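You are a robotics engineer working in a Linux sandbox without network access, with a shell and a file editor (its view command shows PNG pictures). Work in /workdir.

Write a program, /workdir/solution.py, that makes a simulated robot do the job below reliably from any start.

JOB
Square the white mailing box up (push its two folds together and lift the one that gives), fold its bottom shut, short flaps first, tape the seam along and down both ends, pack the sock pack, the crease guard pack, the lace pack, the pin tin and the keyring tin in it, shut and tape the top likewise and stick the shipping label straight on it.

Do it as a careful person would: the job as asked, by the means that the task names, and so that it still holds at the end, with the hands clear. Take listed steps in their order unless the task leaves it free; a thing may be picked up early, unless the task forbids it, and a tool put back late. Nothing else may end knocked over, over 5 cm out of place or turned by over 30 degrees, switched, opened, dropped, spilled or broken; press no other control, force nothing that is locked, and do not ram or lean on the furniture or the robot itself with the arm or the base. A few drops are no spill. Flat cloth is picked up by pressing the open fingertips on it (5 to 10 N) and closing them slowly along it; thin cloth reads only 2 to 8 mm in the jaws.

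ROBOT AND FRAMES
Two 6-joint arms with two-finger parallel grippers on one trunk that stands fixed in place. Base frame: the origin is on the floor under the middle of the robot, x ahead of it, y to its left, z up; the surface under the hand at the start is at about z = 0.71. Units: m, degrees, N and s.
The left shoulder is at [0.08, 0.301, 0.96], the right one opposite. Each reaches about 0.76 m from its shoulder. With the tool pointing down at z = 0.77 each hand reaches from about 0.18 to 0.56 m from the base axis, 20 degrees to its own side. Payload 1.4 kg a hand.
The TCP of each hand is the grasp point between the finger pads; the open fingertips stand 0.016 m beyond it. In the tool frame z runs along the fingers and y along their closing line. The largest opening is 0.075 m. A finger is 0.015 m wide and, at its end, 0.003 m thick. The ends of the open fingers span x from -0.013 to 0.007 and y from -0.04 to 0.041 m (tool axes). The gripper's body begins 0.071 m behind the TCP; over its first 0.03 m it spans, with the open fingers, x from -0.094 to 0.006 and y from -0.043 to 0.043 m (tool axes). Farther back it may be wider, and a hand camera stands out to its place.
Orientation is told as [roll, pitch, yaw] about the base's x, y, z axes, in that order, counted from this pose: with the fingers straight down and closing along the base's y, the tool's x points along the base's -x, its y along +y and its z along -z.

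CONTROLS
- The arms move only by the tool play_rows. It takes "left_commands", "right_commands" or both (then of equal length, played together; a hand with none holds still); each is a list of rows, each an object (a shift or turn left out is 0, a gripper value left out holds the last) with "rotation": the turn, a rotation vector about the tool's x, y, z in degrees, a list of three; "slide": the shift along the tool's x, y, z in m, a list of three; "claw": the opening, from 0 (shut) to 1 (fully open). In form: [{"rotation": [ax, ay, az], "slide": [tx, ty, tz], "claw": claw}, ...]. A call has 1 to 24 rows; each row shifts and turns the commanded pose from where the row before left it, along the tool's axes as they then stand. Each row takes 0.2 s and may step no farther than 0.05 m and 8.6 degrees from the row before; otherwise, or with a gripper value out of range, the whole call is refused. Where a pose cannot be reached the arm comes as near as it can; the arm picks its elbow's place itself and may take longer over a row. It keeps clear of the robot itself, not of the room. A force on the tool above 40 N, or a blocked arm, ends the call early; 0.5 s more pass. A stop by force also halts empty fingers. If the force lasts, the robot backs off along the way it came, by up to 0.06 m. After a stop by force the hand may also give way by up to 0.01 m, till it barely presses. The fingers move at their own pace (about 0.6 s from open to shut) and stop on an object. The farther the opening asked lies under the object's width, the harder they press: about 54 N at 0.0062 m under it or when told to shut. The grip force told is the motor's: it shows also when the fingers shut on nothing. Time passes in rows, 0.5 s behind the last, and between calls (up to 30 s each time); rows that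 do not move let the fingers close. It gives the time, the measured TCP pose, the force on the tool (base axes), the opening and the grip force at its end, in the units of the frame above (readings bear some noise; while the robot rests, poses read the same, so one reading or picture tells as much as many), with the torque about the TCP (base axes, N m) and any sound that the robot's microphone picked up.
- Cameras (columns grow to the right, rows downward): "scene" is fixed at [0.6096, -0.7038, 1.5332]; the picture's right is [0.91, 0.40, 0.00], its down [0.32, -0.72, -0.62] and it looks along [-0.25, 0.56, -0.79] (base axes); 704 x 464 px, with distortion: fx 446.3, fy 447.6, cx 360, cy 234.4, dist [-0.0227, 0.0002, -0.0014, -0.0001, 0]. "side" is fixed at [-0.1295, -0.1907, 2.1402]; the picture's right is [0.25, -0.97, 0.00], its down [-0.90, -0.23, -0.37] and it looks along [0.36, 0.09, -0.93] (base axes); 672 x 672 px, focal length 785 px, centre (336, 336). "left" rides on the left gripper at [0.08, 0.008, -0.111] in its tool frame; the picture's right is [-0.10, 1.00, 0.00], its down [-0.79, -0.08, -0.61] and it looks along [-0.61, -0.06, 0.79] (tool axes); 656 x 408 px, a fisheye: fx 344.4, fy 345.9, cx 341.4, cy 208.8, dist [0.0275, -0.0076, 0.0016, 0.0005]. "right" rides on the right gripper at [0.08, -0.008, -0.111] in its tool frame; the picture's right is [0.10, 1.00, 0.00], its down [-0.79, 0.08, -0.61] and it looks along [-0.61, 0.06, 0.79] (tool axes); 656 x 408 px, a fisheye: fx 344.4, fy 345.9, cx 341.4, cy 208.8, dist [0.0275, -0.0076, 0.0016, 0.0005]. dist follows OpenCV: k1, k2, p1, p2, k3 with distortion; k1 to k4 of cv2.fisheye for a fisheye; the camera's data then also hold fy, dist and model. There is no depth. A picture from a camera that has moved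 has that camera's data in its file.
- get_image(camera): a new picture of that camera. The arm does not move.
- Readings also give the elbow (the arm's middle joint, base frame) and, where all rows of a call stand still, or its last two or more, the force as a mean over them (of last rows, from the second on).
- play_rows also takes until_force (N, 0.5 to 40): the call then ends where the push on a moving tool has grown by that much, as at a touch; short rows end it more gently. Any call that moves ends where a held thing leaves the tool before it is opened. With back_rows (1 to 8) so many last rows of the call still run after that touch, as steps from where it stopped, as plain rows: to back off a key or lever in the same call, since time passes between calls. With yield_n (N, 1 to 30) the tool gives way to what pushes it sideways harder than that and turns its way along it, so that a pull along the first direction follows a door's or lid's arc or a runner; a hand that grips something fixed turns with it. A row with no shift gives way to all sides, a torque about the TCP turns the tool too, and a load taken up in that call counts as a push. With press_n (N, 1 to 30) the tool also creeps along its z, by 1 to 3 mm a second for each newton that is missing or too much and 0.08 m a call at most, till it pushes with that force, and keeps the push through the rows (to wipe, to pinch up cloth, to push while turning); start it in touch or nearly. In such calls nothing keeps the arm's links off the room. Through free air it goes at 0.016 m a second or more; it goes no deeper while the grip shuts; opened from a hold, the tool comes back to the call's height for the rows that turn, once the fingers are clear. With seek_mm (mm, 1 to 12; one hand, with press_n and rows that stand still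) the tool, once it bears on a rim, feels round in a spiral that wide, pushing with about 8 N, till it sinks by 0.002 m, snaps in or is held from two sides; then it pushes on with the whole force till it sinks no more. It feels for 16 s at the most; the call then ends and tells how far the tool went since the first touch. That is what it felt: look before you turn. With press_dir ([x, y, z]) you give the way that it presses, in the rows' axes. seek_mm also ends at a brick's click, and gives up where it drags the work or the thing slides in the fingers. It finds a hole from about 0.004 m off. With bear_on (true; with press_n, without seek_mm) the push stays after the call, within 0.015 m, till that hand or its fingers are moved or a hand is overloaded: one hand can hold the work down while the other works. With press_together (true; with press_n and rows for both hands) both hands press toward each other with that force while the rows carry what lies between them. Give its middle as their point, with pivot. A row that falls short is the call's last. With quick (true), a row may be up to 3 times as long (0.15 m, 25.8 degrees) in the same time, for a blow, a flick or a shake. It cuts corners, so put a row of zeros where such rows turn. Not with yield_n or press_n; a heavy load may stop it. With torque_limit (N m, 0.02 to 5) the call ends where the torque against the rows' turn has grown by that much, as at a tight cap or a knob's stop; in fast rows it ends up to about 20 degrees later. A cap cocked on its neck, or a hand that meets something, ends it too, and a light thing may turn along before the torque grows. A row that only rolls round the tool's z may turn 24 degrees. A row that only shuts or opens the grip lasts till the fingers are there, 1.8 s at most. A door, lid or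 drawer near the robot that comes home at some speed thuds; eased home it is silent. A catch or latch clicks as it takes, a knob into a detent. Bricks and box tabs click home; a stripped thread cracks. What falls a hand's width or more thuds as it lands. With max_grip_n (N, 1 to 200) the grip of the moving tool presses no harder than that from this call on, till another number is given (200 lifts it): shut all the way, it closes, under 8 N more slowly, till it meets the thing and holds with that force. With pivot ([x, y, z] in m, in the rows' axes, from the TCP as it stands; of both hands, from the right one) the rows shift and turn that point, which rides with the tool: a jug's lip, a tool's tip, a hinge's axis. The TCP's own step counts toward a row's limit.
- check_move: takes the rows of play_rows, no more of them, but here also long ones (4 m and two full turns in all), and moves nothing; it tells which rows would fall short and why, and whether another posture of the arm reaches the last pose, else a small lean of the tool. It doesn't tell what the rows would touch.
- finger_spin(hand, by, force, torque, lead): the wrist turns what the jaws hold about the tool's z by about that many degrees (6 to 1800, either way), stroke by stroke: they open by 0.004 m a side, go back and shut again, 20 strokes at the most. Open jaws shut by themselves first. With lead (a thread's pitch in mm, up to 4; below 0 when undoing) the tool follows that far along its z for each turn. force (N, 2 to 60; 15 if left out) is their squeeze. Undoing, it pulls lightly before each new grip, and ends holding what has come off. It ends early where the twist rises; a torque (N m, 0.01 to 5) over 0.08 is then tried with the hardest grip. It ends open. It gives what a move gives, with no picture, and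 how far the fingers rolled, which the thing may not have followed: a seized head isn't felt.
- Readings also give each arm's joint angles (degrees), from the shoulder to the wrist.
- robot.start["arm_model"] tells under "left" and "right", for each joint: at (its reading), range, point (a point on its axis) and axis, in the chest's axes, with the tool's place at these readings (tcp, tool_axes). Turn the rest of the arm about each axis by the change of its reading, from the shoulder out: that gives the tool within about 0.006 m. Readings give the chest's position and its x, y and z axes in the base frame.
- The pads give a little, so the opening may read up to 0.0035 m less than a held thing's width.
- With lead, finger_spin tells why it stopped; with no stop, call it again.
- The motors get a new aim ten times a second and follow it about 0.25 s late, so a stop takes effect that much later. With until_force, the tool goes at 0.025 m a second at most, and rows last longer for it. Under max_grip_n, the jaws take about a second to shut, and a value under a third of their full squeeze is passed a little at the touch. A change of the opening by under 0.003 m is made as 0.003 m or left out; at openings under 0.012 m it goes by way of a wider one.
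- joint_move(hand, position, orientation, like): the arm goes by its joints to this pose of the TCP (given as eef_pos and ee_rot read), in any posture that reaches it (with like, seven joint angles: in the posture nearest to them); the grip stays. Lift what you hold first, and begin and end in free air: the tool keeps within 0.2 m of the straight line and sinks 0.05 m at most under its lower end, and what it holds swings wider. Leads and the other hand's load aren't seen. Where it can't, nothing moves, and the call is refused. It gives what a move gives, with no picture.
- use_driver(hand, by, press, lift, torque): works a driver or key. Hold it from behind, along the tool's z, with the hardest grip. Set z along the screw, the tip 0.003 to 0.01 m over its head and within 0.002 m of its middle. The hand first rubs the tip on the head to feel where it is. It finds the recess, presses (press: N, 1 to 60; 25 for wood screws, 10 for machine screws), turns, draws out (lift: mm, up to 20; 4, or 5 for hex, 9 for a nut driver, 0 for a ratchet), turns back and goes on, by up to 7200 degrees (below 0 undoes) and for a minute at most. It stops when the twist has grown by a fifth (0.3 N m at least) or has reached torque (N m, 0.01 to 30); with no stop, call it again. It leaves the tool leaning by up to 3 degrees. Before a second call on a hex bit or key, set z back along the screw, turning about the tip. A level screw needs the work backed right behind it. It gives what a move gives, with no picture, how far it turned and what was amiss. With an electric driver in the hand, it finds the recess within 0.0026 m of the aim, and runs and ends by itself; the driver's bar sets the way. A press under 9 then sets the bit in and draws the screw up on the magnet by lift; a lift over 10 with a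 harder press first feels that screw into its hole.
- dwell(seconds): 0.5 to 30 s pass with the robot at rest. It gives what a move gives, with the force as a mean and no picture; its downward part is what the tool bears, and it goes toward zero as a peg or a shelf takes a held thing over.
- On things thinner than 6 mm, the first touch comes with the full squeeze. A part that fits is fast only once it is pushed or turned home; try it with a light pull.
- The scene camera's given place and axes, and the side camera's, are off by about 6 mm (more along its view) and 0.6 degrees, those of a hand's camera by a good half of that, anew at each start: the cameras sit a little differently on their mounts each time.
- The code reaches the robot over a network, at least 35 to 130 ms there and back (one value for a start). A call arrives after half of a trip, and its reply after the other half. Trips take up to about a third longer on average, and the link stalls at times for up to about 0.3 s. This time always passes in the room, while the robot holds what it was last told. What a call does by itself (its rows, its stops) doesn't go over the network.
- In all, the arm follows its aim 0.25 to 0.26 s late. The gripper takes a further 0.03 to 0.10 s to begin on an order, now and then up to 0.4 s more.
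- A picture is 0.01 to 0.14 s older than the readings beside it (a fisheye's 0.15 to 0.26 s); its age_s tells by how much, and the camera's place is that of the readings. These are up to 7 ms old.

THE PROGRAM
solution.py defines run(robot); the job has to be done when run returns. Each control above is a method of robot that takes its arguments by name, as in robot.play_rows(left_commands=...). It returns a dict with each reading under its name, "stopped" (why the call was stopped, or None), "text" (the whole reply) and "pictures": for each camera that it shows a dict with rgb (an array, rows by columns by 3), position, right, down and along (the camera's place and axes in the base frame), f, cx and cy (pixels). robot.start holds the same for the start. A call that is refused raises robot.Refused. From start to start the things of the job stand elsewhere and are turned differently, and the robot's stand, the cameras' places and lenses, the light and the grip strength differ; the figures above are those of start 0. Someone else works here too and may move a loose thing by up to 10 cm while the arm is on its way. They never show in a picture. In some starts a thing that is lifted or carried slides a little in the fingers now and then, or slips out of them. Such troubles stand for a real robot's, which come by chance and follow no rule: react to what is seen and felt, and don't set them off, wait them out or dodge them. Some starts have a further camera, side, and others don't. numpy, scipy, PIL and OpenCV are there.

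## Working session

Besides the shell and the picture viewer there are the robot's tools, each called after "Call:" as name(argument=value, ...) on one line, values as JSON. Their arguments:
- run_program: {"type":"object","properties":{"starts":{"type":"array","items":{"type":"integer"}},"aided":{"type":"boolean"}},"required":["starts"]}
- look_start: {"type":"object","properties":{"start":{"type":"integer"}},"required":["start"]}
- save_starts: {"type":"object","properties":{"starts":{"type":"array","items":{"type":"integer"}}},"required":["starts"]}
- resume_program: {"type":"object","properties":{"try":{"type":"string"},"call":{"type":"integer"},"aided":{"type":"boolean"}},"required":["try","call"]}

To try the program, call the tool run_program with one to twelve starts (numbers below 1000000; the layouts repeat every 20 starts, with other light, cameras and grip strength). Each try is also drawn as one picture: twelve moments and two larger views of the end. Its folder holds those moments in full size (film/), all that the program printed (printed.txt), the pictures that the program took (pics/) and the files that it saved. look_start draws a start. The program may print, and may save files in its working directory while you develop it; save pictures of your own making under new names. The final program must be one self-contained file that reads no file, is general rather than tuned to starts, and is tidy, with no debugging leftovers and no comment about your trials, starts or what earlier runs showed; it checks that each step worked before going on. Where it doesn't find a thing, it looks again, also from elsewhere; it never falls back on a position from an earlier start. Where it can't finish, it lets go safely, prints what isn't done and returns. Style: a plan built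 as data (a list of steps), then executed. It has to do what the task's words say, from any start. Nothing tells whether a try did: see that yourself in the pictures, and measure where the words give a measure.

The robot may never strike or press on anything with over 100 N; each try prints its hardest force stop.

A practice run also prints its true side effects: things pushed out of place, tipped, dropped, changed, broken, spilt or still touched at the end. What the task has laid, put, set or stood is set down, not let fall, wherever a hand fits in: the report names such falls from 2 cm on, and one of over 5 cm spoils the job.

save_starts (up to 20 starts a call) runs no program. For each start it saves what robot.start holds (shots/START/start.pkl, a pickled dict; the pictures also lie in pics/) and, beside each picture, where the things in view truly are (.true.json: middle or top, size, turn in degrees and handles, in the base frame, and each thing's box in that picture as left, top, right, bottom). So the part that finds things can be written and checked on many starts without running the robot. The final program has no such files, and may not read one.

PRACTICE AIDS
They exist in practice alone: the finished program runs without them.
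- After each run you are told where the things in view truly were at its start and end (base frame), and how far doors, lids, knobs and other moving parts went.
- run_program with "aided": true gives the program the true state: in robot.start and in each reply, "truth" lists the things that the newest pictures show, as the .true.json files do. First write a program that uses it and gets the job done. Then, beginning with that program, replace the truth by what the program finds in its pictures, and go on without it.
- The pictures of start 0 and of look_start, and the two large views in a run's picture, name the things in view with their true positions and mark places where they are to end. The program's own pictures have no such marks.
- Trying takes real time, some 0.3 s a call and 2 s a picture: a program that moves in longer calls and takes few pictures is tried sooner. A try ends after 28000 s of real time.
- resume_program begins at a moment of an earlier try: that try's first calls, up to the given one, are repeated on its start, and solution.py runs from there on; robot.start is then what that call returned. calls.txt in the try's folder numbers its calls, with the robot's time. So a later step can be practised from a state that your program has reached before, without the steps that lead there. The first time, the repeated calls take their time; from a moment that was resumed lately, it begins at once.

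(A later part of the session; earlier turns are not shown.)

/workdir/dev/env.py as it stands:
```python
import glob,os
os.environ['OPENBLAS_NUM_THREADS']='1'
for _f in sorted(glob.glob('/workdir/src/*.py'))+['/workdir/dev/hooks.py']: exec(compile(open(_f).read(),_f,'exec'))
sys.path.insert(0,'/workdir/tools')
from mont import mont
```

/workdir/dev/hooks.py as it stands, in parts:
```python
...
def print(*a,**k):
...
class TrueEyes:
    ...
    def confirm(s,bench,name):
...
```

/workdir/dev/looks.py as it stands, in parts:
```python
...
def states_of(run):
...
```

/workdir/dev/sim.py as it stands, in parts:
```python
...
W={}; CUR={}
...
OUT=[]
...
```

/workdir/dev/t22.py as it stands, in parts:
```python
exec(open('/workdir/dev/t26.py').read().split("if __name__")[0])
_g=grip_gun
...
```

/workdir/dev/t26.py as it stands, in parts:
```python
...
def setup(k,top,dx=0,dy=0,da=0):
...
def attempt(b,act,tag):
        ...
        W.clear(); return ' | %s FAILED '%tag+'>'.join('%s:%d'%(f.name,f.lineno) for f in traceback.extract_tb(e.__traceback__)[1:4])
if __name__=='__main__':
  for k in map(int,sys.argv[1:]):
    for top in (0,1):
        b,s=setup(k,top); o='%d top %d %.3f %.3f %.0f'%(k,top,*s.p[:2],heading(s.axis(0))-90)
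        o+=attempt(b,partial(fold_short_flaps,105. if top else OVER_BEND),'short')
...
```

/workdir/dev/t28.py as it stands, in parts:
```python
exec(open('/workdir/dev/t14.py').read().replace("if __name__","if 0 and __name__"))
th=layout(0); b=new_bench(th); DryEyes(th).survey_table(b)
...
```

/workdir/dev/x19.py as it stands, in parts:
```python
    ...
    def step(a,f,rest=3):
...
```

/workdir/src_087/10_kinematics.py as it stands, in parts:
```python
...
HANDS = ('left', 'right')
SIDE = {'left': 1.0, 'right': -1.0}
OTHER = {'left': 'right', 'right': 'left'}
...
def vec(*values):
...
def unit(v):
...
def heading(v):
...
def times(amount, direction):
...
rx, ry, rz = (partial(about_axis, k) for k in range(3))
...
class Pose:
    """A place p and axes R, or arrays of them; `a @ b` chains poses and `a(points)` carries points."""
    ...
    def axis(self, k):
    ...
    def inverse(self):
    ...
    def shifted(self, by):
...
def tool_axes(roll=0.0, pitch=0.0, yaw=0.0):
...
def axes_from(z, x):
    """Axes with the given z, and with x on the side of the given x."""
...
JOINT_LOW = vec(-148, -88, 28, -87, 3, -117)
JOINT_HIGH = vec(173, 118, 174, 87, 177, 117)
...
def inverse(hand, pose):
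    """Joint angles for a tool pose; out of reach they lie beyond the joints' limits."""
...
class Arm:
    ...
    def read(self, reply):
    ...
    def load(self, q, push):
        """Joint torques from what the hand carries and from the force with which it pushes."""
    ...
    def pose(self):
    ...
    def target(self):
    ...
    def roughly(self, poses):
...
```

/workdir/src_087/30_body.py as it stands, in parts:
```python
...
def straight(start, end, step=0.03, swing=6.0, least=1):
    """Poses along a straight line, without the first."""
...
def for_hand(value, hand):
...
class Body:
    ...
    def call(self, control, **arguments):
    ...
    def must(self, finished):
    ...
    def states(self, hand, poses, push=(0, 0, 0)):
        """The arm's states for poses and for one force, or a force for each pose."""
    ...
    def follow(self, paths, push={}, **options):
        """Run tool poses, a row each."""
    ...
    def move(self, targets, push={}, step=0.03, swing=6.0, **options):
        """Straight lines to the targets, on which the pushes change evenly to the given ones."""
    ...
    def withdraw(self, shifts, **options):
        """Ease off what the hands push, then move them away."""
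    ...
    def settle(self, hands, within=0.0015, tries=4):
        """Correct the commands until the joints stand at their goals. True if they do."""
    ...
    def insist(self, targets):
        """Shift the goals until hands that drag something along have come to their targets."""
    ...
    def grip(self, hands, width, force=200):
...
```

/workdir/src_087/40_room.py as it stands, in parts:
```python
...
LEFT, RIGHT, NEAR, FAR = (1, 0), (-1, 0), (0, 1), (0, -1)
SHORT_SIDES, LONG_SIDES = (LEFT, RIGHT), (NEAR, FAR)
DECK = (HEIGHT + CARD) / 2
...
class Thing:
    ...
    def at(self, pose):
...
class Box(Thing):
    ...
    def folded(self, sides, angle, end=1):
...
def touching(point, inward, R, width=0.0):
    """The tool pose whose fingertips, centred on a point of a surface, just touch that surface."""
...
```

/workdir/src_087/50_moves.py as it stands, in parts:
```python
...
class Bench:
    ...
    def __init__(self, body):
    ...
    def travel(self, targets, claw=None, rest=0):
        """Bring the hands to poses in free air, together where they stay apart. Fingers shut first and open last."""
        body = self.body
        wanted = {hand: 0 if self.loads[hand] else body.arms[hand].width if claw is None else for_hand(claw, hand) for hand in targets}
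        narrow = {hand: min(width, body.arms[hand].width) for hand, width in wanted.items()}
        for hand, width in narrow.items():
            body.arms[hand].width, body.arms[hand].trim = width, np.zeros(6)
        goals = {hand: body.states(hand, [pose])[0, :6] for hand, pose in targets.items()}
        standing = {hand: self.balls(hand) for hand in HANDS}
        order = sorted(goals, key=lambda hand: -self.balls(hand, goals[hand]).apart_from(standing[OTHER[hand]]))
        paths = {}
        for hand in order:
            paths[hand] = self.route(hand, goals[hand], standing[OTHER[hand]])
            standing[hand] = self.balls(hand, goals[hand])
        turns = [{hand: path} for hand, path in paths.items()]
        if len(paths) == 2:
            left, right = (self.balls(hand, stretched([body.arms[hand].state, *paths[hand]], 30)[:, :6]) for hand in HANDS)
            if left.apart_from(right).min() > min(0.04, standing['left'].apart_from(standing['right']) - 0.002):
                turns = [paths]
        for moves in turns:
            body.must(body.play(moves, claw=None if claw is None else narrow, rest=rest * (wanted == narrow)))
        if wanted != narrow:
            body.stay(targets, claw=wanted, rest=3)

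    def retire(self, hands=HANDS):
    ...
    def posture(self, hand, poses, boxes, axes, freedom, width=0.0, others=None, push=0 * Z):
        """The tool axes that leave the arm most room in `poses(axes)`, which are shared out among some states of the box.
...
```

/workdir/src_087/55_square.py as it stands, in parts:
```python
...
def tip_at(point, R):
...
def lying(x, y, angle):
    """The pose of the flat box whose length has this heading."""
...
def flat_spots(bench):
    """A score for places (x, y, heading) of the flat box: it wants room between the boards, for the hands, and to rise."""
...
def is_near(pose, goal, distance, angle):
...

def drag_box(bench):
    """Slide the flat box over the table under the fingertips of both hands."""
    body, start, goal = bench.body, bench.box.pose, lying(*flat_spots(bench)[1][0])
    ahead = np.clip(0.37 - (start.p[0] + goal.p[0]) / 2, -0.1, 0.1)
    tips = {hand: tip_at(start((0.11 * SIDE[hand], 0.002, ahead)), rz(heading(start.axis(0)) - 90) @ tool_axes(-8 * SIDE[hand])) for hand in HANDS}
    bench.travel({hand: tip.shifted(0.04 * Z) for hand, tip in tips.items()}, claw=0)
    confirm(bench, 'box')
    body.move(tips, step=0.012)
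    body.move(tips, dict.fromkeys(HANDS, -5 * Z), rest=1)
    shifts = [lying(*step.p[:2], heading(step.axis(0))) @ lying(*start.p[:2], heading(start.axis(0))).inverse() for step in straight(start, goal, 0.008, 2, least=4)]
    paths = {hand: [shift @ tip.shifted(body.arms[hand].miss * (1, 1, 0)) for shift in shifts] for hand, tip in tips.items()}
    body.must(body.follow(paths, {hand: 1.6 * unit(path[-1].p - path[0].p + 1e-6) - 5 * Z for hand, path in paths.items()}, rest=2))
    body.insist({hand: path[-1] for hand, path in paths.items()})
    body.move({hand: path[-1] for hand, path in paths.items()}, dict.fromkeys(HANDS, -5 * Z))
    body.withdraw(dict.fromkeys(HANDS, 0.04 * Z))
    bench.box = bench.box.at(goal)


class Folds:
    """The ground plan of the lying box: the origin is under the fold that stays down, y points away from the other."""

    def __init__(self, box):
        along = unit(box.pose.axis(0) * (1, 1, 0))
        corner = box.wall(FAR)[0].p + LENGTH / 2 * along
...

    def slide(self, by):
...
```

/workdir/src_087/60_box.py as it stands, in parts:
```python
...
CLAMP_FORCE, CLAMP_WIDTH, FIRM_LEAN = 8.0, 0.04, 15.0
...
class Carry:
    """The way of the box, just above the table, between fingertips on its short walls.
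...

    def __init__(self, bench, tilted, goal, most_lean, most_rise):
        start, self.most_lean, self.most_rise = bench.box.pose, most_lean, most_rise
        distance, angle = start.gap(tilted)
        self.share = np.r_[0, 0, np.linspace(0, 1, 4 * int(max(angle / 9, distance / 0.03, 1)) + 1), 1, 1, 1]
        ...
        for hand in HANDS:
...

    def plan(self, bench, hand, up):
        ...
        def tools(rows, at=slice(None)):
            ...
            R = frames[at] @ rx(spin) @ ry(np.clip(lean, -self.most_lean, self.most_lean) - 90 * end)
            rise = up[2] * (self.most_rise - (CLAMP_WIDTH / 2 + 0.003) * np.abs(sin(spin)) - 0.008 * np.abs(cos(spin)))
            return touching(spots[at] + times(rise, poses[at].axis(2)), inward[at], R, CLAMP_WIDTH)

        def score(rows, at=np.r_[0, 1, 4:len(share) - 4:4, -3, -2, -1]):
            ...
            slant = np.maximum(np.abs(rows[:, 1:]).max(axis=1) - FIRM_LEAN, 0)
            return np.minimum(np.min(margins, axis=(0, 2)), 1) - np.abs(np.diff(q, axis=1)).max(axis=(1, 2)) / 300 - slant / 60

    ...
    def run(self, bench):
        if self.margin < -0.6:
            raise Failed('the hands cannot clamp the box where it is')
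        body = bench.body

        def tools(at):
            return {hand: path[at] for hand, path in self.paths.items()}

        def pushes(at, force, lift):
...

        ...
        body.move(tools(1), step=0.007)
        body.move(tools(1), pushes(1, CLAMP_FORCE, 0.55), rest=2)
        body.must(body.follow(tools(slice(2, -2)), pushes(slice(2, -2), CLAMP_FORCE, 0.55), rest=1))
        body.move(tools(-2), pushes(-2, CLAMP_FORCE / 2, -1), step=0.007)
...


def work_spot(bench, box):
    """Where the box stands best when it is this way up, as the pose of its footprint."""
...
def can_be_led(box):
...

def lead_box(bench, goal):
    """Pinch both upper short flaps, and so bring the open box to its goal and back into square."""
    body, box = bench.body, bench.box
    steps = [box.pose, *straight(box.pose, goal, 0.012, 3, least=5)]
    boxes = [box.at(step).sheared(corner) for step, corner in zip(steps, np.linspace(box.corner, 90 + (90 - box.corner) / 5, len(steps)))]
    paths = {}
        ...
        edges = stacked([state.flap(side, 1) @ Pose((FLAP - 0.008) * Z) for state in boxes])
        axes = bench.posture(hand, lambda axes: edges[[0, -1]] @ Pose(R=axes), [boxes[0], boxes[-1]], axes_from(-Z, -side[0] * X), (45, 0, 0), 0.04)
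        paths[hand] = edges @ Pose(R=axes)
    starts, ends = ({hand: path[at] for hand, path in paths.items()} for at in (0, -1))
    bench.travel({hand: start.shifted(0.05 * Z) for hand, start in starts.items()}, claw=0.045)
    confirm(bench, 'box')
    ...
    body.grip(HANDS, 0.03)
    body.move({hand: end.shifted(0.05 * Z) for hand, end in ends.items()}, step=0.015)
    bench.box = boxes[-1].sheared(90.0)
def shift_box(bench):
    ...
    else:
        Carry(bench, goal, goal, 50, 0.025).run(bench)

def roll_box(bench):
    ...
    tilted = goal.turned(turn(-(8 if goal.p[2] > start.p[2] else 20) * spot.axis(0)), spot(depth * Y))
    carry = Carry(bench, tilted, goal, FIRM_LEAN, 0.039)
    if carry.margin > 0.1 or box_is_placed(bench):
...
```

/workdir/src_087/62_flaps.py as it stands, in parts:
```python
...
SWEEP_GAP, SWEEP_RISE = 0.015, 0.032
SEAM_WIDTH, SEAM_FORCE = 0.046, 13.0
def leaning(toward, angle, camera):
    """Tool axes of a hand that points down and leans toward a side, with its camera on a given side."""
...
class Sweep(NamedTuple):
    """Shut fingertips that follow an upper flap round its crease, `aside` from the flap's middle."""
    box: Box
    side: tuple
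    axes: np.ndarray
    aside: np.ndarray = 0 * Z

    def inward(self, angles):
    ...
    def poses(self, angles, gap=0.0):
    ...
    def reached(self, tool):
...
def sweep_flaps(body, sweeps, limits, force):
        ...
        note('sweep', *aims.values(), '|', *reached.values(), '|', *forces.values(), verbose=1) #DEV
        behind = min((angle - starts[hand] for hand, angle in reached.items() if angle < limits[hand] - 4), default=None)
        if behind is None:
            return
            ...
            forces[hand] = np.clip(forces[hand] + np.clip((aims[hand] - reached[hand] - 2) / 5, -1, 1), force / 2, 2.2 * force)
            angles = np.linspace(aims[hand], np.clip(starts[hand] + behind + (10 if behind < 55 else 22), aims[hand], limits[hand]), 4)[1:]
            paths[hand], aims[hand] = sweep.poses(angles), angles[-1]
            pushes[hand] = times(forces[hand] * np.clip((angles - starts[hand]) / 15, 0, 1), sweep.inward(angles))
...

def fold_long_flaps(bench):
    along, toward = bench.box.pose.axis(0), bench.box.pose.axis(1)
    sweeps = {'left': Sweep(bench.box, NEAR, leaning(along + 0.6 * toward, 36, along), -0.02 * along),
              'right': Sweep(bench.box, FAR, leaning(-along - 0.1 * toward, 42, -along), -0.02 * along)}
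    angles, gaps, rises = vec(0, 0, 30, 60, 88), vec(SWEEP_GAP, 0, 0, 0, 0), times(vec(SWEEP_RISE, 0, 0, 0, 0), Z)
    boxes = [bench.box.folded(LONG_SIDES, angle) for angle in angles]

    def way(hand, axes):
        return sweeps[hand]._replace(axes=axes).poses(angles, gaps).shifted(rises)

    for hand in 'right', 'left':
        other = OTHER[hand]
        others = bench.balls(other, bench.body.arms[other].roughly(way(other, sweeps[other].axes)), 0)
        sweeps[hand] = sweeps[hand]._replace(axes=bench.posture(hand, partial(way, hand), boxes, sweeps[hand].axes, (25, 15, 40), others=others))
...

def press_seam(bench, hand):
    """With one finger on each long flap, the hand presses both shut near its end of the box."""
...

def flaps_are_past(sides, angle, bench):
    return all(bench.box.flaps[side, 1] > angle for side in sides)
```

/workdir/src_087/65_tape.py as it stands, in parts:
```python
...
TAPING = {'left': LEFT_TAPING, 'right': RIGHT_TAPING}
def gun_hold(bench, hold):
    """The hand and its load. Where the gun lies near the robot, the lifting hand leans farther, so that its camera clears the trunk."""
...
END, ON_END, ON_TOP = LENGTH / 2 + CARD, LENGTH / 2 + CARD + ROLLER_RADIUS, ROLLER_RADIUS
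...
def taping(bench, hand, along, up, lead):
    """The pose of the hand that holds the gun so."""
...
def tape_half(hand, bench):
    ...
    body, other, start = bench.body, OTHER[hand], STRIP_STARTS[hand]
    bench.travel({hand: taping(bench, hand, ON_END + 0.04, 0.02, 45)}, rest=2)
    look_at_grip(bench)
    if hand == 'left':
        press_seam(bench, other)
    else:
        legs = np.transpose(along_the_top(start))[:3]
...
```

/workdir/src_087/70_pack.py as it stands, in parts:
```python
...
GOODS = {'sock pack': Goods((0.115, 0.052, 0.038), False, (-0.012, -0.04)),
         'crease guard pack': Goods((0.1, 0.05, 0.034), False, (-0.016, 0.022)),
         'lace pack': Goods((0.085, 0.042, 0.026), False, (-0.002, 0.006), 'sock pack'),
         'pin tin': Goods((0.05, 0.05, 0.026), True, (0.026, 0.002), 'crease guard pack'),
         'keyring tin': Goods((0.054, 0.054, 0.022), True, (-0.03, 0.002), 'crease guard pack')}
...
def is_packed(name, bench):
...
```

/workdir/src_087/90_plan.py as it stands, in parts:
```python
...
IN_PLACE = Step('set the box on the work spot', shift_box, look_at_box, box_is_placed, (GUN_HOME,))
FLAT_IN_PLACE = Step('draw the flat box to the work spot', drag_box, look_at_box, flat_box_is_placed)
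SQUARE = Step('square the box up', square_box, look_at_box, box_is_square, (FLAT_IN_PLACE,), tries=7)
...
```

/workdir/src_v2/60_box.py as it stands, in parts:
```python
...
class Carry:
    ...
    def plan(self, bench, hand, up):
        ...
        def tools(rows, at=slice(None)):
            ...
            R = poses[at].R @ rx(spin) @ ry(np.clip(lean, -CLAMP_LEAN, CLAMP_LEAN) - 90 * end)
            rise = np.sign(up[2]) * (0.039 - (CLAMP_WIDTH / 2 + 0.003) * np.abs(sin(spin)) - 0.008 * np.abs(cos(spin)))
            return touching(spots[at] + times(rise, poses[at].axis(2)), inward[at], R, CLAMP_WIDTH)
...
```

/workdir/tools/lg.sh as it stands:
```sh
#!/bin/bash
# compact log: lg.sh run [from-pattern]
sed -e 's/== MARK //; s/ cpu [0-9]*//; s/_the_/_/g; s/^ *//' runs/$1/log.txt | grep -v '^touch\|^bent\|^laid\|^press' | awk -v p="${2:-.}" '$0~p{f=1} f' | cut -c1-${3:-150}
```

```bash
cd /workdir; sed -n '/^28[0-9] /p;/^29[0-3] /p' runs/087_start152/calls.txt | cut -c1-150; grep "^2[89][0-9] " runs/087_start152/notes.txt | cut -c1-170; cat > /tmp/c.py <<'E'
exec(open('/workdir/dev/looks.py').read())
S=states_of('087_start152')
for n in range(282,296):
    if n in S:
        b=S[n][1]()
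        print(n,S[n][0],b.gun_hold,*['%s p %s w %.4f miss %s'%(h[0],a.pose.p.round(3),a.width,(a.miss*1000).round().astype(int)) for h,a in b.body.arms.items()], (b.body.pose('left')@b.loads['left'].grip.inverse()).R.round(2).tolist() if b.loads['left'] else '')
E
LOGS=10 python3 /tmp/c.py | cut -c1-260
```

```text
280 515.9 s play_rows
281 516.0 s get_image
282 522.6 s play_rows
283 523.7 s play_rows
284 524.9 s play_rows
285 526.6 s play_rows
286 528.4 s play_rows
287 530.0 s play_rows
288 531.7 s play_rows
289 535.1 s play_rows
290 536.0 s play_rows
291 542.0 s play_rows
292 543.8 s play_rows
293 545.0 s dwell
281 grip right [ 6. -3. -8.] pivot -1.5 spin -0.9
286 gripped left 0.0499
290 meet [  0.385   0.15    1.004 106.177  42.915  92.759] 0.3293
296 viewpoint right [ -0.32   4.12  -0.   -56.46  13.16 -17.78] 2.906
282 522.6 1 l p [0.268 0.451 0.991] w 0.0750 miss [-137  347 -212] r p [0.422 0.048 1.03 ] w 0.0218 miss [ 0 -3  1] 
283 523.7 1 l p [0.398 0.114 1.189] w 0.0751 miss [ 1  4 -6] r p [0.421 0.049 1.031] w 0.0218 miss [ 0 -2  2] 
284 524.9 1 l p [0.398 0.114 1.19 ] w 0.0751 miss [ 1  3 -5] r p [0.421 0.049 1.031] w 0.0218 miss [ 0 -2  2] 
285 526.6 1 l p [0.398 0.112 1.194] w 0.0751 miss [-36  28  38] r p [0.422 0.049 1.031] w 0.0218 miss [ 0 -2  2] 
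286 528.4 1 l p [0.433 0.085 1.155] w 0.0751 miss [ 0  1 -1] r p [0.422 0.049 1.031] w 0.0218 miss [ 0 -2  2] 
287 530.0 2 l p [0.433 0.086 1.152] w 0.0499 miss [ 0  3 -4] r p [0.422 0.05  1.034] w 0.0218 miss [2 0 4] [[0.49, -0.76, -0.42], [-0.04, 0.47, -0.88], [0.87, 0.44, 0.2]]
288 531.7 2 l p [0.436 0.085 1.149] w 0.0499 miss [ 3  3 -9] r p [0.42  0.053 1.035] w 0.0745 miss [ 14  55 -22] [[0.49, -0.76, -0.42], [-0.04, 0.46, -0.89], [0.87, 0.45, 0.2]]
289 535.1 2 l p [0.436 0.085 1.149] w 0.0499 miss [ 3  3 -9] r p [0.405 0.002 1.057] w 0.0745 miss [137 465  77] [[0.49, -0.76, -0.42], [-0.04, 0.46, -0.89], [0.87, 0.45, 0.2]]
290 536.0 2 l p [0.435 0.085 1.148] w 0.0499 miss [ 3  2 -9] r p [ 0.271 -0.449  0.989] w 0.0745 miss [ 1  1 -1] [[0.49, -0.76, -0.42], [-0.04, 0.46, -0.89], [0.87, 0.45, 0.2]]
291 542.0 2 l p [0.435 0.083 1.147] w 0.0000 miss [ 182 -149  299] r p [ 0.269 -0.449  0.989] w 0.0745 miss [-1  1 -1] [[0.49, -0.76, -0.42], [-0.04, 0.46, -0.88], [0.87, 0.45, 0.2]]
292 543.8 2 l p [0.384 0.157 1.04 ] w 0.0499 miss [ 39 -10  20] r p [ 0.268 -0.448  0.989] w 0.0745 miss [-2  2 -1] [[0.08, -0.21, 0.97], [0.79, 0.61, 0.07], [-0.61, 0.76, 0.21]]
293 545.0 2 l p [0.376 0.174 1.044] w 0.0000 miss [  5 -16  20] r p [ 0.269 -0.448  0.988] w 0.0745 miss [-1  2 -2] [[-0.15, -0.17, 0.97], [0.65, 0.72, 0.22], [-0.74, 0.67, 0.0]]
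294 545.8 2 l p [0.376 0.175 1.044] w 0.0000 miss [0 0 0] r p [ 0.269 -0.448  0.988] w 0.0745 miss [-1  2 -2] [[-0.15, -0.17, 0.97], [0.65, 0.72, 0.23], [-0.74, 0.67, 0.01]]
295 547.2 2 l p [0.376 0.174 1.047] w 0.0000 miss [ 0 -1  2] r p [ 0.269 -0.448  0.988] w 0.0745 miss [-1  2 -2] 
```

```bash
cd /workdir; for r in runs/087*; do echo $r; grep "^    grip \|^grip " $r/log.txt | sed 's/ *grip //; s/pivot/p/; s/spin/s/; s/left/L/; s/right/R/; s/\. / /g; s/  */ /g' | tr '\n' '|' | cut -c1-620; echo; done
```

```text
runs/087_start140
R [ 6 3 -7.] p -0.4 s -0.2|L [-1 2 -2.] p -0.3 s -0.1|L [ 0 -1 -1.] p 0.3 s -0.4|R [ 9 -0 -8.] p -0.4 s 0.1|L [2 1 0.] p -0.4 s 0.3|R [ 4 1 -6.] p 1.0 s -0.2|R [-1 0 4.] p -1.6 s -0.7|L [ 8 -5 2.] p 0.3 s 1.0|R [ 2 -0 -12.] p -0.9 s -0.6|R [ 5 4 -11.] p 1.9 s -0.2|L [ 2 3 -3.] p -0.2 s 0.8|L [ -7 1 -43.] p 18.3 s 1.0|R [ 8 2 -9.] p -0.4 s 0.3|L [ 2 3 -1.] p 0.5 s -0.4|R [ 2 1 -0.] p -0.1 s 0.1|R [-2 2 4.] p -0.4 s 0.1|L [ 1 -1 2.] p -0.4 s 0.9|R [ 3 0 -10.] p -0.9 s -0.2|

runs/087_start143
R [ 4 0 -8.] p -0.6 s 0.2|

runs/087_start145
R [ 5 -1 -6.] p -0.1 s 0.0|L [ 6 -1 2.] p -0.8 s -0.4|L [-1 -1 -2.] p 0.5 s -0.5|R [ 5 1 -9.] p 0.2 s 0.1|L [ 1 2 -3.] p 0.5 s 0.0|R [ 6 0 -7.] p 0.6 s 0.1|R [-2 0 2.] p -0.4 s -0.1|L [ 1 -4 -1.] p -0.0 s -0.2|R [ 6 1 -9.] p -1.7 s 0.9|

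runs/087_start147

runs/087_start149
R [ 4 -0 -14.] p 0.0 s -0.4|L [ 2 -1 3.] p -0.9 s -0.2|L [-2 -2 -4.] p 1.2 s -0.7|R [ 9 -5 -8.] p -0.8 s -0.3|L [ 7 -3 3.] p -0.4 s 1.1|R [ 1 -2 1.] p 0.3 s -0.0|R [ 0 -4 1.] p -0.2 s 0.1|L [-1 -5 -3.] p -1.8 s -0.4|R [ 3 -0 -15.] p -0.7 s 0.8|R [ 5 -0 -13.] p -0.0 s -0.1|L [ 1 -0 3.] p -0.8 s 0.1|L [ 0 -1 -6.] p 2.3 s 0.1|R [ 9 -4 -9.] p -0.1 s -0.9|L [ 0 -5 4.] p 0.1 s -1.0|R [ 4 -1 4.] p 0.3 s 0.5|R [-0 -2 -1.] p 0.7 s 0.1|L [-5 -4 -2.] p -1.3 s 1.1|R [ 1 -1 -17.] p -1.1 s 0.6|

runs/087_start152
R [-19 -1 -25.] p 1.3 s -0.4|L [3 1 4.] p -0.9 s -0.9|L [ 3 0 -11.] p 4.1 s -1.0|R [ 6 -3 -8.] p -1.5 s -0.9|

runs/087_start157
R [ 1 -1 -9.] p -0.0 s -0.3|L [3 0 5.] p -0.4 s 0.2|L [-1 -1 -4.] p 0.6 s -0.2|R [ 7 0 -8.] p -1.1 s -0.4|L [-6 2 -1.] p -0.1 s -1.6|R [ 3 -1 -14.] p 5.5 s -0.2|R [ 6 0 -5.] p 3.1 s -0.5|L [ 5 -7 -1.] p 0.1 s 1.0|R [ 7 -1 -12.] p 1.0 s 0.3|R [ -1 -2 -12.] p 0.7 s -0.2|L [ 2 -0 -0.] p -0.2 s 0.4|L [-1 -1 -0.] p -0.4 s -0.1|R [ 1 -1 -13.] p 2.6 s -0.0|L [-7 2 -1.] p 0.2 s -0.9|R [-0 0 -2.] p 0.8 s 0.4|R [ 1 2 -0.] p -0.5 s 0.1|L [-1 2 0.] p -1.0 s 0.2|R [ 7 -2 -12.] p 1.8 s 0.2|

runs/087_start158
R [ 4 0 -10.] p -0.1 s -0.5|L [ 1 -0 2.] p -1.0 s 0.3|L [-1 -3 -5.] p 1.5 s -0.3|R [ 8 -3 -8.] p -1.6 s -0.6|L [-3 -5 1.] p 1.4 s -1.2|R [ 6 -0 -2.] p 1.6 s 0.2|R [-2 -1 2.] p 0.1 s -0.4|L [ 2 -7 -2.] p -0.2 s 0.9|R [ 1 -1 -14.] p -1.7 s -0.1|R [ 4 -1 -9.] p -0.7 s -0.7|L [ 3 -1 2.] p -0.3 s -0.6|L [-1 -3 -6.] p 2.4 s -0.2|R [ 7 -2 -9.] p 0.1 s -0.8|L [-3 -4 2.] p -0.4 s -1.2|R [ 1 -0 3.] p -0.6 s -0.4|R [-1 -1 1.] p 0.4 s 0.3|L [-2 1 -1.] p -0.9 s 0.6|R [ 2 -1 -13.] p -2.7 s -0.5|
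```

```bash
cd /workdir; python3 - <<'E'
import re
def sub(f,a,b):
    s=open(f).read(); assert s.count(a)==1,(f,a,s.count(a)); open(f,'w').write(s.replace(a,b))
sub('src/50_moves.py',"""        wanted = {hand: 0 if self.loads[hand] else body.arms[hand].width if claw is None else for_hand(claw, hand) for hand in targets}
        narrow = {hand: min(width, body.arms[hand].width) for hand, width in wanted.items()}
        for hand, width in narrow.items():
            body.arms[hand].width, body.arms[hand].trim = width, np.zeros(6)
        goals = {hand: body.states(hand, [pose])[0, :6] for hand, pose in targets.items()}
""","""        goals = {hand: body.states(hand, [pose])[0, :6] for hand, pose in targets.items()}
        wanted = {hand: 0 if self.loads[hand] else body.arms[hand].width if claw is None else for_hand(claw, hand) for hand in targets}
        narrow = {hand: min(width, body.arms[hand].width) for hand, width in wanted.items()}
        for hand, width in narrow.items():
            body.arms[hand].width, body.arms[hand].trim = width, np.zeros(6)
""")
sub('src/50_moves.py',"""        body = self.body
        for hand, arm in body.arms.items():
            with suppress(Failed):
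""","""        body = self.body
        body.call('dwell', seconds=0.5)
        for hand, arm in body.arms.items():
            with suppress(Failed):
""")
f='src/62_flaps.py'
sub(f,'''    """Shut fingertips that follow an upper flap round its crease, `aside` from the flap's middle."""
    box: Box
    side: tuple
    axes: np.ndarray
    aside: np.ndarray = 0 * Z
''','''    """Shut fingertips that follow an upper flap round its crease, `aside` from the flap's middle and `late` degrees after the other hand."""
    box: Box
    side: tuple
    axes: np.ndarray
    aside: np.ndarray = 0 * Z
    late: float = 0.0
''')
sub(f,"""        behind = min((angle - starts[hand] for hand, angle in reached.items() if angle < limits[hand] - 4), default=None)
""","""        behind = min((angle - starts[hand] + sweeps[hand].late for hand, angle in reached.items() if angle < limits[hand] - 4), default=None)
""")
sub(f,"""            angles = np.linspace(aims[hand], np.clip(starts[hand] + behind + (10 if behind < 55 else 22), aims[hand], limits[hand]), 4)[1:]
""","""            done = behind - sweep.late
            angles = np.linspace(aims[hand], np.clip(starts[hand] + done + (10 if done < 55 else 22), aims[hand], limits[hand]), 4)[1:]
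""")
sub(f,'''def fold_long_flaps(bench):
    along, toward = bench.box.pose.axis(0), bench.box.pose.axis(1)
    sweeps = {'left': Sweep(bench.box, NEAR, leaning(along + 0.6 * toward, 36, along), -0.02 * along),
              'right': Sweep(bench.box, FAR, leaning(-along - 0.1 * toward, 42, -along), -0.02 * along)}
    angles, gaps, rises = vec(0, 0, 30, 60, 88), vec(SWEEP_GAP, 0, 0, 0, 0), times(vec(SWEEP_RISE, 0, 0, 0, 0), Z)
    boxes = [bench.box.folded(LONG_SIDES, angle) for angle in angles]

    def way(hand, axes):
        return sweeps[hand]._replace(axes=axes).poses(angles, gaps).shifted(rises)
''','''def fold_long_flaps(bench):
    """Where the far flap is ahead, it first presses the short flaps flat, on whose edges the near one would jam."""
    box, along, toward = bench.box, bench.box.pose.axis(0), bench.box.pose.axis(1)
    ahead = box.flaps[FAR, 1] - box.flaps[NEAR, 1] > 15
    sweeps = {'left': Sweep(box, NEAR, leaning(along + 0.6 * toward, 36, along), -0.02 * along, ahead * (60 - box.flaps[FAR, 1])),
              'right': Sweep(box, FAR, leaning(-along - 0.1 * toward, 42, -along), -0.02 * along)}
    progress, hovering = vec(0, 0, 30, 60, 90, 120), vec(1, 0, 0, 0, 0, 0)
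    angles = {hand: np.minimum(box.flaps[sweep.side, 1] + np.maximum(progress - sweep.late, 0), 88) for hand, sweep in sweeps.items()}
    boxes = [box.folded([NEAR], near).folded([FAR], far) for near, far in zip(angles['left'], angles['right'])]

    def way(hand, axes):
        return sweeps[hand]._replace(axes=axes).poses(angles[hand], SWEEP_GAP * hovering).shifted(times(SWEEP_RISE * hovering, Z))
''')
f='src/60_box.py'
sub(f,'''    def __init__(self, bench, tilted, goal, most_lean, most_rise):
        start, self.most_lean, self.most_rise = bench.box.pose, most_lean, most_rise
''','''    def __init__(self, bench, tilted, goal, most_lean=FIRM_LEAN):
        start, self.most_lean = bench.box.pose, most_lean
''')
sub(f,"(self.most_rise - (CLAMP","(0.039 - (CLAMP")
sub(f,"/ 300 - slant / 60","/ 300 - slant / 15")
sub(f,"""        if self.margin < -0.6:
""","""        if self.margin < -0.6 - (self.most_lean - FIRM_LEAN) / 15:
""")
sub(f,"""        body = bench.body

        def tools(at):""","""        body, lift = bench.body, 0.55 + 0.3 * sum(is_packed(name, bench) for name in GOODS)

        def tools(at):""")
sub(f,"""        body.move(tools(1), pushes(1, CLAMP_FORCE, 0.55), rest=2)
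        body.must(body.follow(tools(slice(2, -2)), pushes(slice(2, -2), CLAMP_FORCE, 0.55), rest=1))""","""        body.move(tools(1), pushes(1, CLAMP_FORCE, lift), rest=2)
        body.must(body.follow(tools(slice(2, -2)), pushes(slice(2, -2), CLAMP_FORCE, lift), rest=1))""")
sub(f,"Carry(bench, goal, goal, 50, 0.025).run(bench)","Carry(bench, goal, goal, 30).run(bench)")
sub(f,"Carry(bench, tilted, goal, FIRM_LEAN, 0.039)","Carry(bench, tilted, goal)")
E
cat dev/t17.py; tools/lg.sh 087_start147 | tail -22
```

```text
exec(open('/workdir/dev/sim.py').read())
_run=Carry.run
def run_(s,b):
    for h in HANDS:
        q=b.body.arms[h].roughly(s.paths[h]); m=np.minimum(q-JOINT_LOW,JOINT_HIGH-q); B=b.balls(h,q,CLAMP_WIDTH)
        print(h,'%.2f'%s.margin,m.min(1).round().astype(int)[np.r_[0:len(q)-3:4,-3,-2,-1]],m.argmin(1)[np.r_[0:len(q)-3:4,-3,-2,-1]]+1,'min',m.min().round(),'room',(1000*B.clear_of(b.obstacles('box'))).round().astype(int)[np.r_[0:len(q)-3:4,-3,-2,-1]])
    return _run(s,b)
Carry.run=run_
for k in map(int,sys.argv[1:]): dry_job(layout(k),last='bottom up'); print(*OUT,sep='\n')
find_things_on_table#0 call 0 time 0.0
draw_flat_box_to_work_spot#0 call 34 time 53.5
found box 0.404 -0.158 0.717 yaw 98.8 cor 178 top [1.  0.2 0. ] 0,0,0,0 0,-0,0,0 off 6 mm 1.2 deg
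square_box_up#0 call 51 time 77.7
found box 0.373 -0.078 0.798 yaw 91.2 cor 86 top [1. 0. 0.] 1,0,-0,0 0,-0,0,0 off 21 mm 7.6 deg
turn_box_bottom_up#0 call 101 time 160.1
found box 0.426 -0.043 0.846 yaw 93.0 cor 81 top [ 0.  0. -1.] 0,-0,1,0 1,0,0,-0 off 11 mm 5.3 deg
set_box_on_work_spot#0 call 123 time 207.6
set the box on the work spot: the left hand cannot reach where it has to go
found box 0.426 -0.043 0.846 yaw 93.0 cor 81 top [ 0.  0. -1.] 0,-0,1,0 1,0,0,-0 off 0 mm 0.0 deg
set_box_on_work_spot#1 call 130 time 214.4
set the box on the work spot: the left hand cannot reach where it has to go
found box 0.426 -0.043 0.846 yaw 93.0 cor 81 top [ 0.  0. -1.] 0,-0,1,0 1,0,0,-0 off 0 mm 0.1 deg
set_box_on_work_spot#2 call 137 time 221.8
set the box on the work spot: the left hand cannot reach where it has to go
found box 0.426 -0.043 0.846 yaw 93.0 cor 81 top [ 0.  0. -1.] 0,-0,1,0 1,0,0,-0 off 0 mm 0.0 deg
set_box_on_work_spot#3 call 144 time 227.8
set the box on the work spot: the left hand cannot reach where it has to go
found box 0.426 -0.043 0.846 yaw 93.0 cor 81 top [ 0.  0. -1.] 0,-0,1,0 1,0,0,-0 off 0 mm 0.0 deg
stopped call 151 time 234.1
```

```bash
cd /workdir; python3 - <<'E'
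def sub(f,a,b):
    s=open(f).read(); assert s.count(a)==1,(f,a,s.count(a)); open(f,'w').write(s.replace(a,b))
f='src/60_box.py'
sub(f,"""        axes = bench.posture(hand, lambda axes: edges[[0, -1]] @ Pose(R=axes), [boxes[0], boxes[-1]], axes_from(-Z, -side[0] * X), (45, 0, 0), 0.04)
""","""        way = edges[[0, 0, -1, -1]].shifted(times(vec(0.035, 0, 0, 0.035), Z))
        axes = bench.posture(hand, lambda axes: way @ Pose(R=axes), [boxes[0], boxes[-1]], axes_from(-Z, -side[0] * X), (60, 0, 0), 0.04)
""")
sub(f,"start.shifted(0.05 * Z) for hand, start in starts.items()}, claw=0.045","start.shifted(0.035 * Z) for hand, start in starts.items()}, claw=0.045")
sub(f,"end.shifted(0.05 * Z) for hand, end in ends.items()}","end.shifted(0.035 * Z) for hand, end in ends.items()}")
E
cat > dev/t30.py <<'E'
exec(open('/workdir/dev/t26.py').read().replace("if __name__","if 0 and __name__"))
CUR['lim']=0.3
for k in map(int,sys.argv[1:]):
    for top in (0,1):
        for dx,dy,da in ((.04,0,5),(-.03,-.03,-8),(.03,.04,8),(.03,-.04,-8)):
            b,s=setup(k,top,dx,dy,da); o='%d top %d %.3f %.3f %.0f'%(k,top,*b.box.pose.p[:2],heading(b.box.pose.axis(0))-90); box=b.box
            o+=attempt(b,shift_box,'lead'); b.retire(); W.clear()
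            b.box=box.folded(SHORT_SIDES,90.); o+=attempt(b,shift_box,'carry')
            print(o,*[x.strip() for x in OUT],flush=True)
E
time python3 dev/t30.py 7 12 2>&1 | cut -c1-260
```

```text
7 top 0 0.455 -0.044 3 | lead  | carry 
7 top 0 0.385 -0.074 -10 | lead  | carry 
7 top 0 0.445 -0.004 6 | lead  | carry 
7 top 0 0.445 -0.084 -10 | lead  | carry 
7 top 1 0.455 -0.044 3 | lead  | carry  carry| clamp left [-150.   22.    2.   25.] 0.1914
7 top 1 0.385 -0.074 -10 | lead  | carry  carry| clamp left [-180.   28.   -4.   26.] 0.1188
7 top 1 0.445 -0.004 6 | lead  | carry  carry| clamp left [-180.   27.   -1.   25.] 0.2017
7 top 1 0.445 -0.084 -10 | lead  | carry  carry| clamp left [180.  30.   2.  28.] -0.1958
12 top 0 0.380 0.000 5 | lead  | carry 
12 top 0 0.310 -0.030 -8 | lead  | carry 
12 top 0 0.370 0.040 8 | lead  | carry 
12 top 0 0.370 -0.040 -8 | lead  | carry 
12 top 1 0.380 0.000 5 | lead  | carry FAILED shift_box:131>run:61 carry| clamp right [ 0. 30. -1. 30.] -1.787
12 top 1 0.310 -0.030 -8 | lead  | carry FAILED shift_box:131>run:61 carry| clamp right [27.  7.  4.  6.] -1.937
12 top 1 0.370 0.040 8 | lead  | carry FAILED shift_box:131>run:61 carry| clamp right [180. -28.  -7. -29.] -1.898
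12 top 1 0.370 -0.040 -8 | lead  | carry FAILED shift_box:131>run:61 carry| clamp right [180. -30.   2. -30.] -2.118
real	2m33.401s
user	2m13.581s
sys	0m19.114s
```

```bash
cd /workdir; python3 - <<'E'
def sub(f,a,b):
    s=open(f).read(); assert s.count(a)==1,(f,a,s.count(a)); open(f,'w').write(s.replace(a,b))
f='src/55_square.py'
s=open(f).read(); i=s.index("def drag_box(bench):"); j=s.index("class Folds:")
s=s[:i]+'''def draw_along(bench, goal, force):
    """Slide the box to its goal under the fingertips of both hands, which bear on it with this force; then let go."""
    body, start = bench.body, bench.box.pose
    steps = [lying(*step.p[:2], heading(step.axis(0))) for step in [start, *straight(start, goal, 0.008, 2, least=4)]]
    paths = {hand: [step @ steps[0].inverse() @ arm.target.shifted(arm.miss * (1, 1, 0)) for step in steps[1:]] for hand, arm in body.arms.items()}
    ends = {hand: path[-1] for hand, path in paths.items()}
    body.must(body.follow(paths, {hand: force * (unit(path[-1].p - path[0].p + 1e-6) / 3 - Z) for hand, path in paths.items()}, rest=2))
    body.insist(ends)
    body.move(ends, dict.fromkeys(HANDS, -force * Z))
    body.withdraw(dict.fromkeys(HANDS, 0.04 * Z))
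    bench.box = bench.box.at(goal)


def drag_flat_box(bench):
    body, start, goal = bench.body, bench.box.pose, lying(*flat_spots(bench)[1][0])
    ahead = np.clip(0.37 - (start.p[0] + goal.p[0]) / 2, -0.1, 0.1)
    tips = {hand: tip_at(start((0.11 * SIDE[hand], 0.002, ahead)), rz(heading(start.axis(0)) - 90) @ tool_axes(-8 * SIDE[hand])) for hand in HANDS}
    bench.travel({hand: tip.shifted(0.04 * Z) for hand, tip in tips.items()}, claw=0)
    confirm(bench, 'box')
    body.move(tips, step=0.012)
    body.move(tips, dict.fromkeys(HANDS, -5 * Z), rest=1)
    draw_along(bench, goal, 5)


'''+s[j:]
open(f,'w').write(s)
sub('src/90_plan.py',"drag_box,","drag_flat_box,")
f='src/62_flaps.py'
s=open(f).read(); i=s.index("def press_seam("); j=s.index("def flaps_are_past")
s=s[:i]+'''def press_seam(bench, hands, along, force):
    """With a finger on either side of the seam, each hand presses the flaps shut this far toward its end of the box."""
    body, box = bench.body, bench.box
    outward = {hand: SIDE[hand] * box.pose.axis(0) for hand in hands}

    def above(height):
        return {hand: touching(box.pose((DECK + height) * Z) + along * out, -Z, leaning(out, 14, out)) for hand, out in outward.items()}

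    bench.travel(above(0.07), claw=0.066)
    confirm(bench, 'box')
    body.settle(hands)
    body.move(above(0.04), step=0.01)
    body.move(above(0.022), dict.fromkeys(hands, -force / 2 * Z), step=0.005, claw=SEAM_WIDTH)
    body.move(above(0), dict.fromkeys(hands, -force * Z), step=0.005, rest=2)


'''+s[j:]
open(f,'w').write(s)
sub('src/65_tape.py',"""        press_seam(bench, other)
""","""        press_seam(bench, [other], 0.08, SEAM_FORCE)
        bench.box = bench.box.folded(LONG_SIDES, 90.0)
""")
f='src/60_box.py'
sub(f,"""        lead_box(bench, goal)
    else:""","""        lead_box(bench, goal)
    elif bench.box.top[2] > 0.7 and flaps_are_past(SHORT_SIDES, 50, bench):
        press_seam(bench, HANDS, 0.11, 9)
        draw_along(bench, goal, 9)
    else:""")
sub(f,"""        body, lift = bench.body, 0.55 + 0.3 * sum(is_packed(name, bench) for name in GOODS)
""","""        body = bench.body
""")
s=open(f).read().replace("CLAMP_FORCE, lift), rest","CLAMP_FORCE, 0.55), rest"); open(f,'w').write(s)
sub(f,"""    box = bench.box
    return is_near(box.pose, work_spot(bench, box), 0.022, 7) and not (can_be_led(box) and abs(box.corner - 90) > 6)
""","""    box, spot = bench.box, work_spot(bench, bench.box)
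    if can_be_led(box):
        return is_near(box.pose, spot, 0.02, 6) and abs(box.corner - 90) < 6
    return is_near(box.pose, spot, 0.026, 8)
""")
sub('src/65_tape.py',"taping(bench, hand, ON_END + 0.04, 0.02, 45)}, rest=2)","taping(bench, hand, END, 0.07, 43)}, rest=2)")
E
cat > dev/t31.py <<'E'
exec(open('/workdir/dev/t26.py').read().replace("if __name__","if 0 and __name__"))
CUR['lim']=-0.2
for k in map(int,sys.argv[1:]):
    for top in (0,1):
        for dx,dy,da in ((.024,0,-8),(.024,0,8),(-.024,0,8),(-.024,0,-8),(0,-.024,-8),(0,.024,8)):
            b,s=setup(k,top,dx,dy,da); o='%d top %d %.3f %.3f %.0f'%(k,top,*b.box.pose.p[:2],heading(b.box.pose.axis(0))-90)
            if top:
                for n in GOODS: del b.things[n]
            b.box=b.box.folded(SHORT_SIDES,90.).folded([FAR],28.*top); box=b.box
            if top and dx>0: o+=attempt(b,shift_box,'draw'); b.box=box
            o+=attempt(b,fold_long_flaps,'long'); b.box=box.folded(LONG_SIDES,53.); b.retire(); W.clear()
            for h in HANDS:
                b.load(OTHER[h],None); b.retire(); b.load(*gun_hold(b,TAPING[h])); b.body.arms[h].width=.022; W.clear(); o+=attempt(b,partial(tape_half,h),'tape '+h)
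            print(o,*[x.strip() for x in OUT],flush=True)
E
(OMP_NUM_THREADS=1 python3 dev/t31.py 7 > /tmp/a7 2>&1 & OMP_NUM_THREADS=1 python3 dev/t31.py 12 >/tmp/a12 2>&1; wait); cut -c1-250 /tmp/a7 /tmp/a12
```

```text
7 top 0 0.439 -0.044 -10 | long  | tape left FAILED tape_half:176>travel:97>states:118 | tape right 
7 top 0 0.439 -0.044 6 | long jr 1 | tape left jr 2 | tape right 
7 top 0 0.391 -0.044 6 | long  | tape left  | tape right 
7 top 0 0.391 -0.044 -10 | long  | tape left FAILED tape_half:176>travel:97>states:118 | tape right 
7 top 0 0.415 -0.068 -10 | long  | tape left FAILED tape_half:176>travel:97>states:118 | tape right 
7 top 0 0.415 -0.020 6 | long jr 4 | tape left  | tape right 
7 top 1 0.439 -0.044 -10 | draw  | long  | tape left  | tape right 
7 top 1 0.439 -0.044 6 | draw  | long  | tape left  | tape right 
7 top 1 0.391 -0.044 6 | long  | tape left  | tape right 
7 top 1 0.391 -0.044 -10 | long  | tape left  | tape right 
7 top 1 0.415 -0.068 -10 | long  | tape left  | tape right 
7 top 1 0.415 -0.020 6 | long  | tape left  | tape right 
12 top 0 0.364 0.000 -8 | long  | tape left FAILED tape_half:176>travel:97>states:118 | tape right 
12 top 0 0.364 0.000 8 | long  | tape left rl:lace -1 | tape right 
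12 top 0 0.316 0.000 8 | long  | tape left FAILED tape_half:176>travel:97>states:118 | tape right 
12 top 0 0.316 0.000 -8 | long  | tape left FAILED tape_half:176>travel:97>states:118 | tape right 
12 top 0 0.340 -0.024 -8 | long  | tape left FAILED tape_half:176>travel:97>states:118 | tape right 
12 top 0 0.340 0.024 8 | long  | tape left FAILED tape_half:176>travel:97>states:118 | tape right 
12 top 1 0.364 0.000 -8 | draw  | long  | tape left  | tape right 
12 top 1 0.364 0.000 8 | draw  | long  | tape left  | tape right 
12 top 1 0.316 0.000 8 | long  | tape left kl30@1.00 -10 kl30@1.05 3 | tape right kl12@0.85 8
12 top 1 0.316 0.000 -8 | long  | tape left  | tape right apart -1 kr30@0.95 -27 kr30@1.00 -26
12 top 1 0.340 -0.024 -8 | long  | tape left  | tape right kl12@0.85 8 kr30@0.95 -4 kr30@1.00 -4
12 top 1 0.340 0.024 8 | long  | tape left  | tape right 
```

```bash
cd /workdir; cat > dev/t32.py <<'E'
exec(open('/workdir/dev/t26.py').read().replace("if __name__","if 0 and __name__"))
print(JOINT_LOW,JOINT_HIGH)
P=[(END,.07,43),(ON_END+.04,.02,45),(ON_END+.04,.02,57),(ON_END+.035,0,60),(END,.07,55),(.16,.04,55),(.025,.037,43),(.025,.012,43),(.11,.012,44),(ON_END,-.05,57),(ON_END,-.052,31),(ON_END+.03,-.04,40)]
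print(*[(np.array(p)*(1000,1000,1)).round().astype(int) for p in P])
for k in (7,12):
  for top in (0,1):
    for h in HANDS:
      for dx,dy,da in ((.024,0,-8),(.024,0,8),(-.024,0,8),(-.024,0,-8)):
        b,s=setup(k,top,dx,dy,da); b.load(*gun_hold(b,TAPING[h])); q=b.body.arms[h].roughly(taping(b,h,*np.transpose(P))); m=np.minimum(q-JOINT_LOW,JOINT_HIGH-q)
        if m.min()<6: print(k,top,h,'%.3f %3.0f'%(b.box.pose.p[0],heading(b.box.pose.axis(0))-90),*['j%d%4.0f'%(r.argmin()+1,r.min()) for r in m])
E
python3 dev/t32.py; sed -n 176p <(cat src/65_tape.py)
```

```text
[-148.  -88.   28.  -87.    3. -117.] [173. 118. 174.  87. 177. 117.]
[124  70  43] [176  20  45] [176  20  57] [170   0  60] [124  70  55] [160  40  55] [25 37 43] [25 12 43] [110  12  44] [136 -50  57] [136 -52  31] [166 -40  40]
7 0 left 0.439 -10 j3 -48 j3 -30 j3 -23 j4  -1 j3 -25 j3 -28 j4  20 j4  28 j4  15 j5  25 j4  24 j4  18
7 0 left 0.391 -10 j4  -6 j4   1 j4  -3 j4   2 j4   1 j4  -3 j4  25 j4  31 j4  19 j5  25 j4  27 j4  21
12 0 left 0.364  -8 j4 -10 j4  -7 j4 -16 j4 -12 j4 -11 j4 -15 j4  22 j4  28 j4  12 j4  15 j4  24 j4  14
12 0 left 0.364   8 j4   5 j4   4 j4  -4 j4  -1 j4   3 j4  -3 j4  30 j4  35 j4  21 j5  24 j4  28 j4  21
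12 0 left 0.316   8 j4  -4 j4  -9 j4 -19 j4 -15 j4 -14 j4 -18 j4  25 j4  30 j4  12 j4   8 j4  23 j4  11
12 0 left 0.316  -8 j4 -10 j4  -9 j4 -19 j4 -16 j4 -15 j4 -18 j4  20 j4  26 j4   9 j4   9 j4  22 j4  11
12 1 left 0.364  -8 j4  16 j4  16 j4   5 j4   8 j4  12 j4   8 j4  41 j5  47 j4  32 j5  24 j4  43 j4  34
12 1 left 0.316   8 j4  14 j4  10 j4   1 j4   4 j4   5 j4   1 j4  42 j3  44 j4  29 j5  24 j4  39 j4  29
12 1 left 0.316  -8 j4  13 j4  12 j4   1 j4   3 j4   6 j4   2 j4  39 j4  45 j4  28 j5  24 j4  41 j4  30
    bench.travel({hand: taping(bench, hand, END, 0.07, 43)}, rest=2)
```

```bash
cd /workdir; sed -i 's/^P=\[.*/P=[(.06,.075,38),(.06,.075,43),(.04,.075,43),(.08,.07,35),(.06,.075,30),(ON_END+.012,.004,52),(ON_END+.012,-.014,57),(END,.02,47),(ON_END+.03,-.04,40)]/; s/m.min()<6/m.min()<14/' dev/t32.py; python3 dev/t32.py
```

```text
[-148.  -88.   28.  -87.    3. -117.] [173. 118. 174.  87. 177. 117.]
[60 75 38] [60 75 43] [40 75 43] [80 70 35] [60 75 30] [148   4  52] [148 -14  57] [124  20  47] [166 -40  40]
7 0 left 0.439 -10 j3 -48 j3 -34 j3 -28 j3 -53 j3 -62 j4  10 j4  15 j4  11 j4  18
7 0 left 0.439   6 j4  14 j4  23 j4  24 j4  10 j3 -33 j5  34 j5  28 j4  33 j4  36
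7 0 left 0.391   6 j4  16 j4  22 j4  24 j4  11 j4   1 j4  29 j5  26 j4  29 j4  32
7 0 left 0.391 -10 j4  -2 j4   7 j4  11 j3 -26 j3 -46 j4  13 j4  16 j4  15 j4  21
12 0 left 0.364  -8 j4   1 j4   5 j4   8 j4  -4 j3 -21 j4   2 j4   3 j4   6 j4  14
12 0 left 0.364   8 j4  12 j4  16 j4  19 j4   8 j4   2 j4  12 j4  12 j4  17 j4  21
12 0 left 0.316   8 j4   9 j4  11 j4  15 j4   5 j4   1 j4  -4 j4  -4 j4   4 j4  11
12 0 left 0.316  -8 j4   2 j4   4 j4   8 j4  -1 j4  -5 j4  -3 j4  -3 j4   3 j4  11
```

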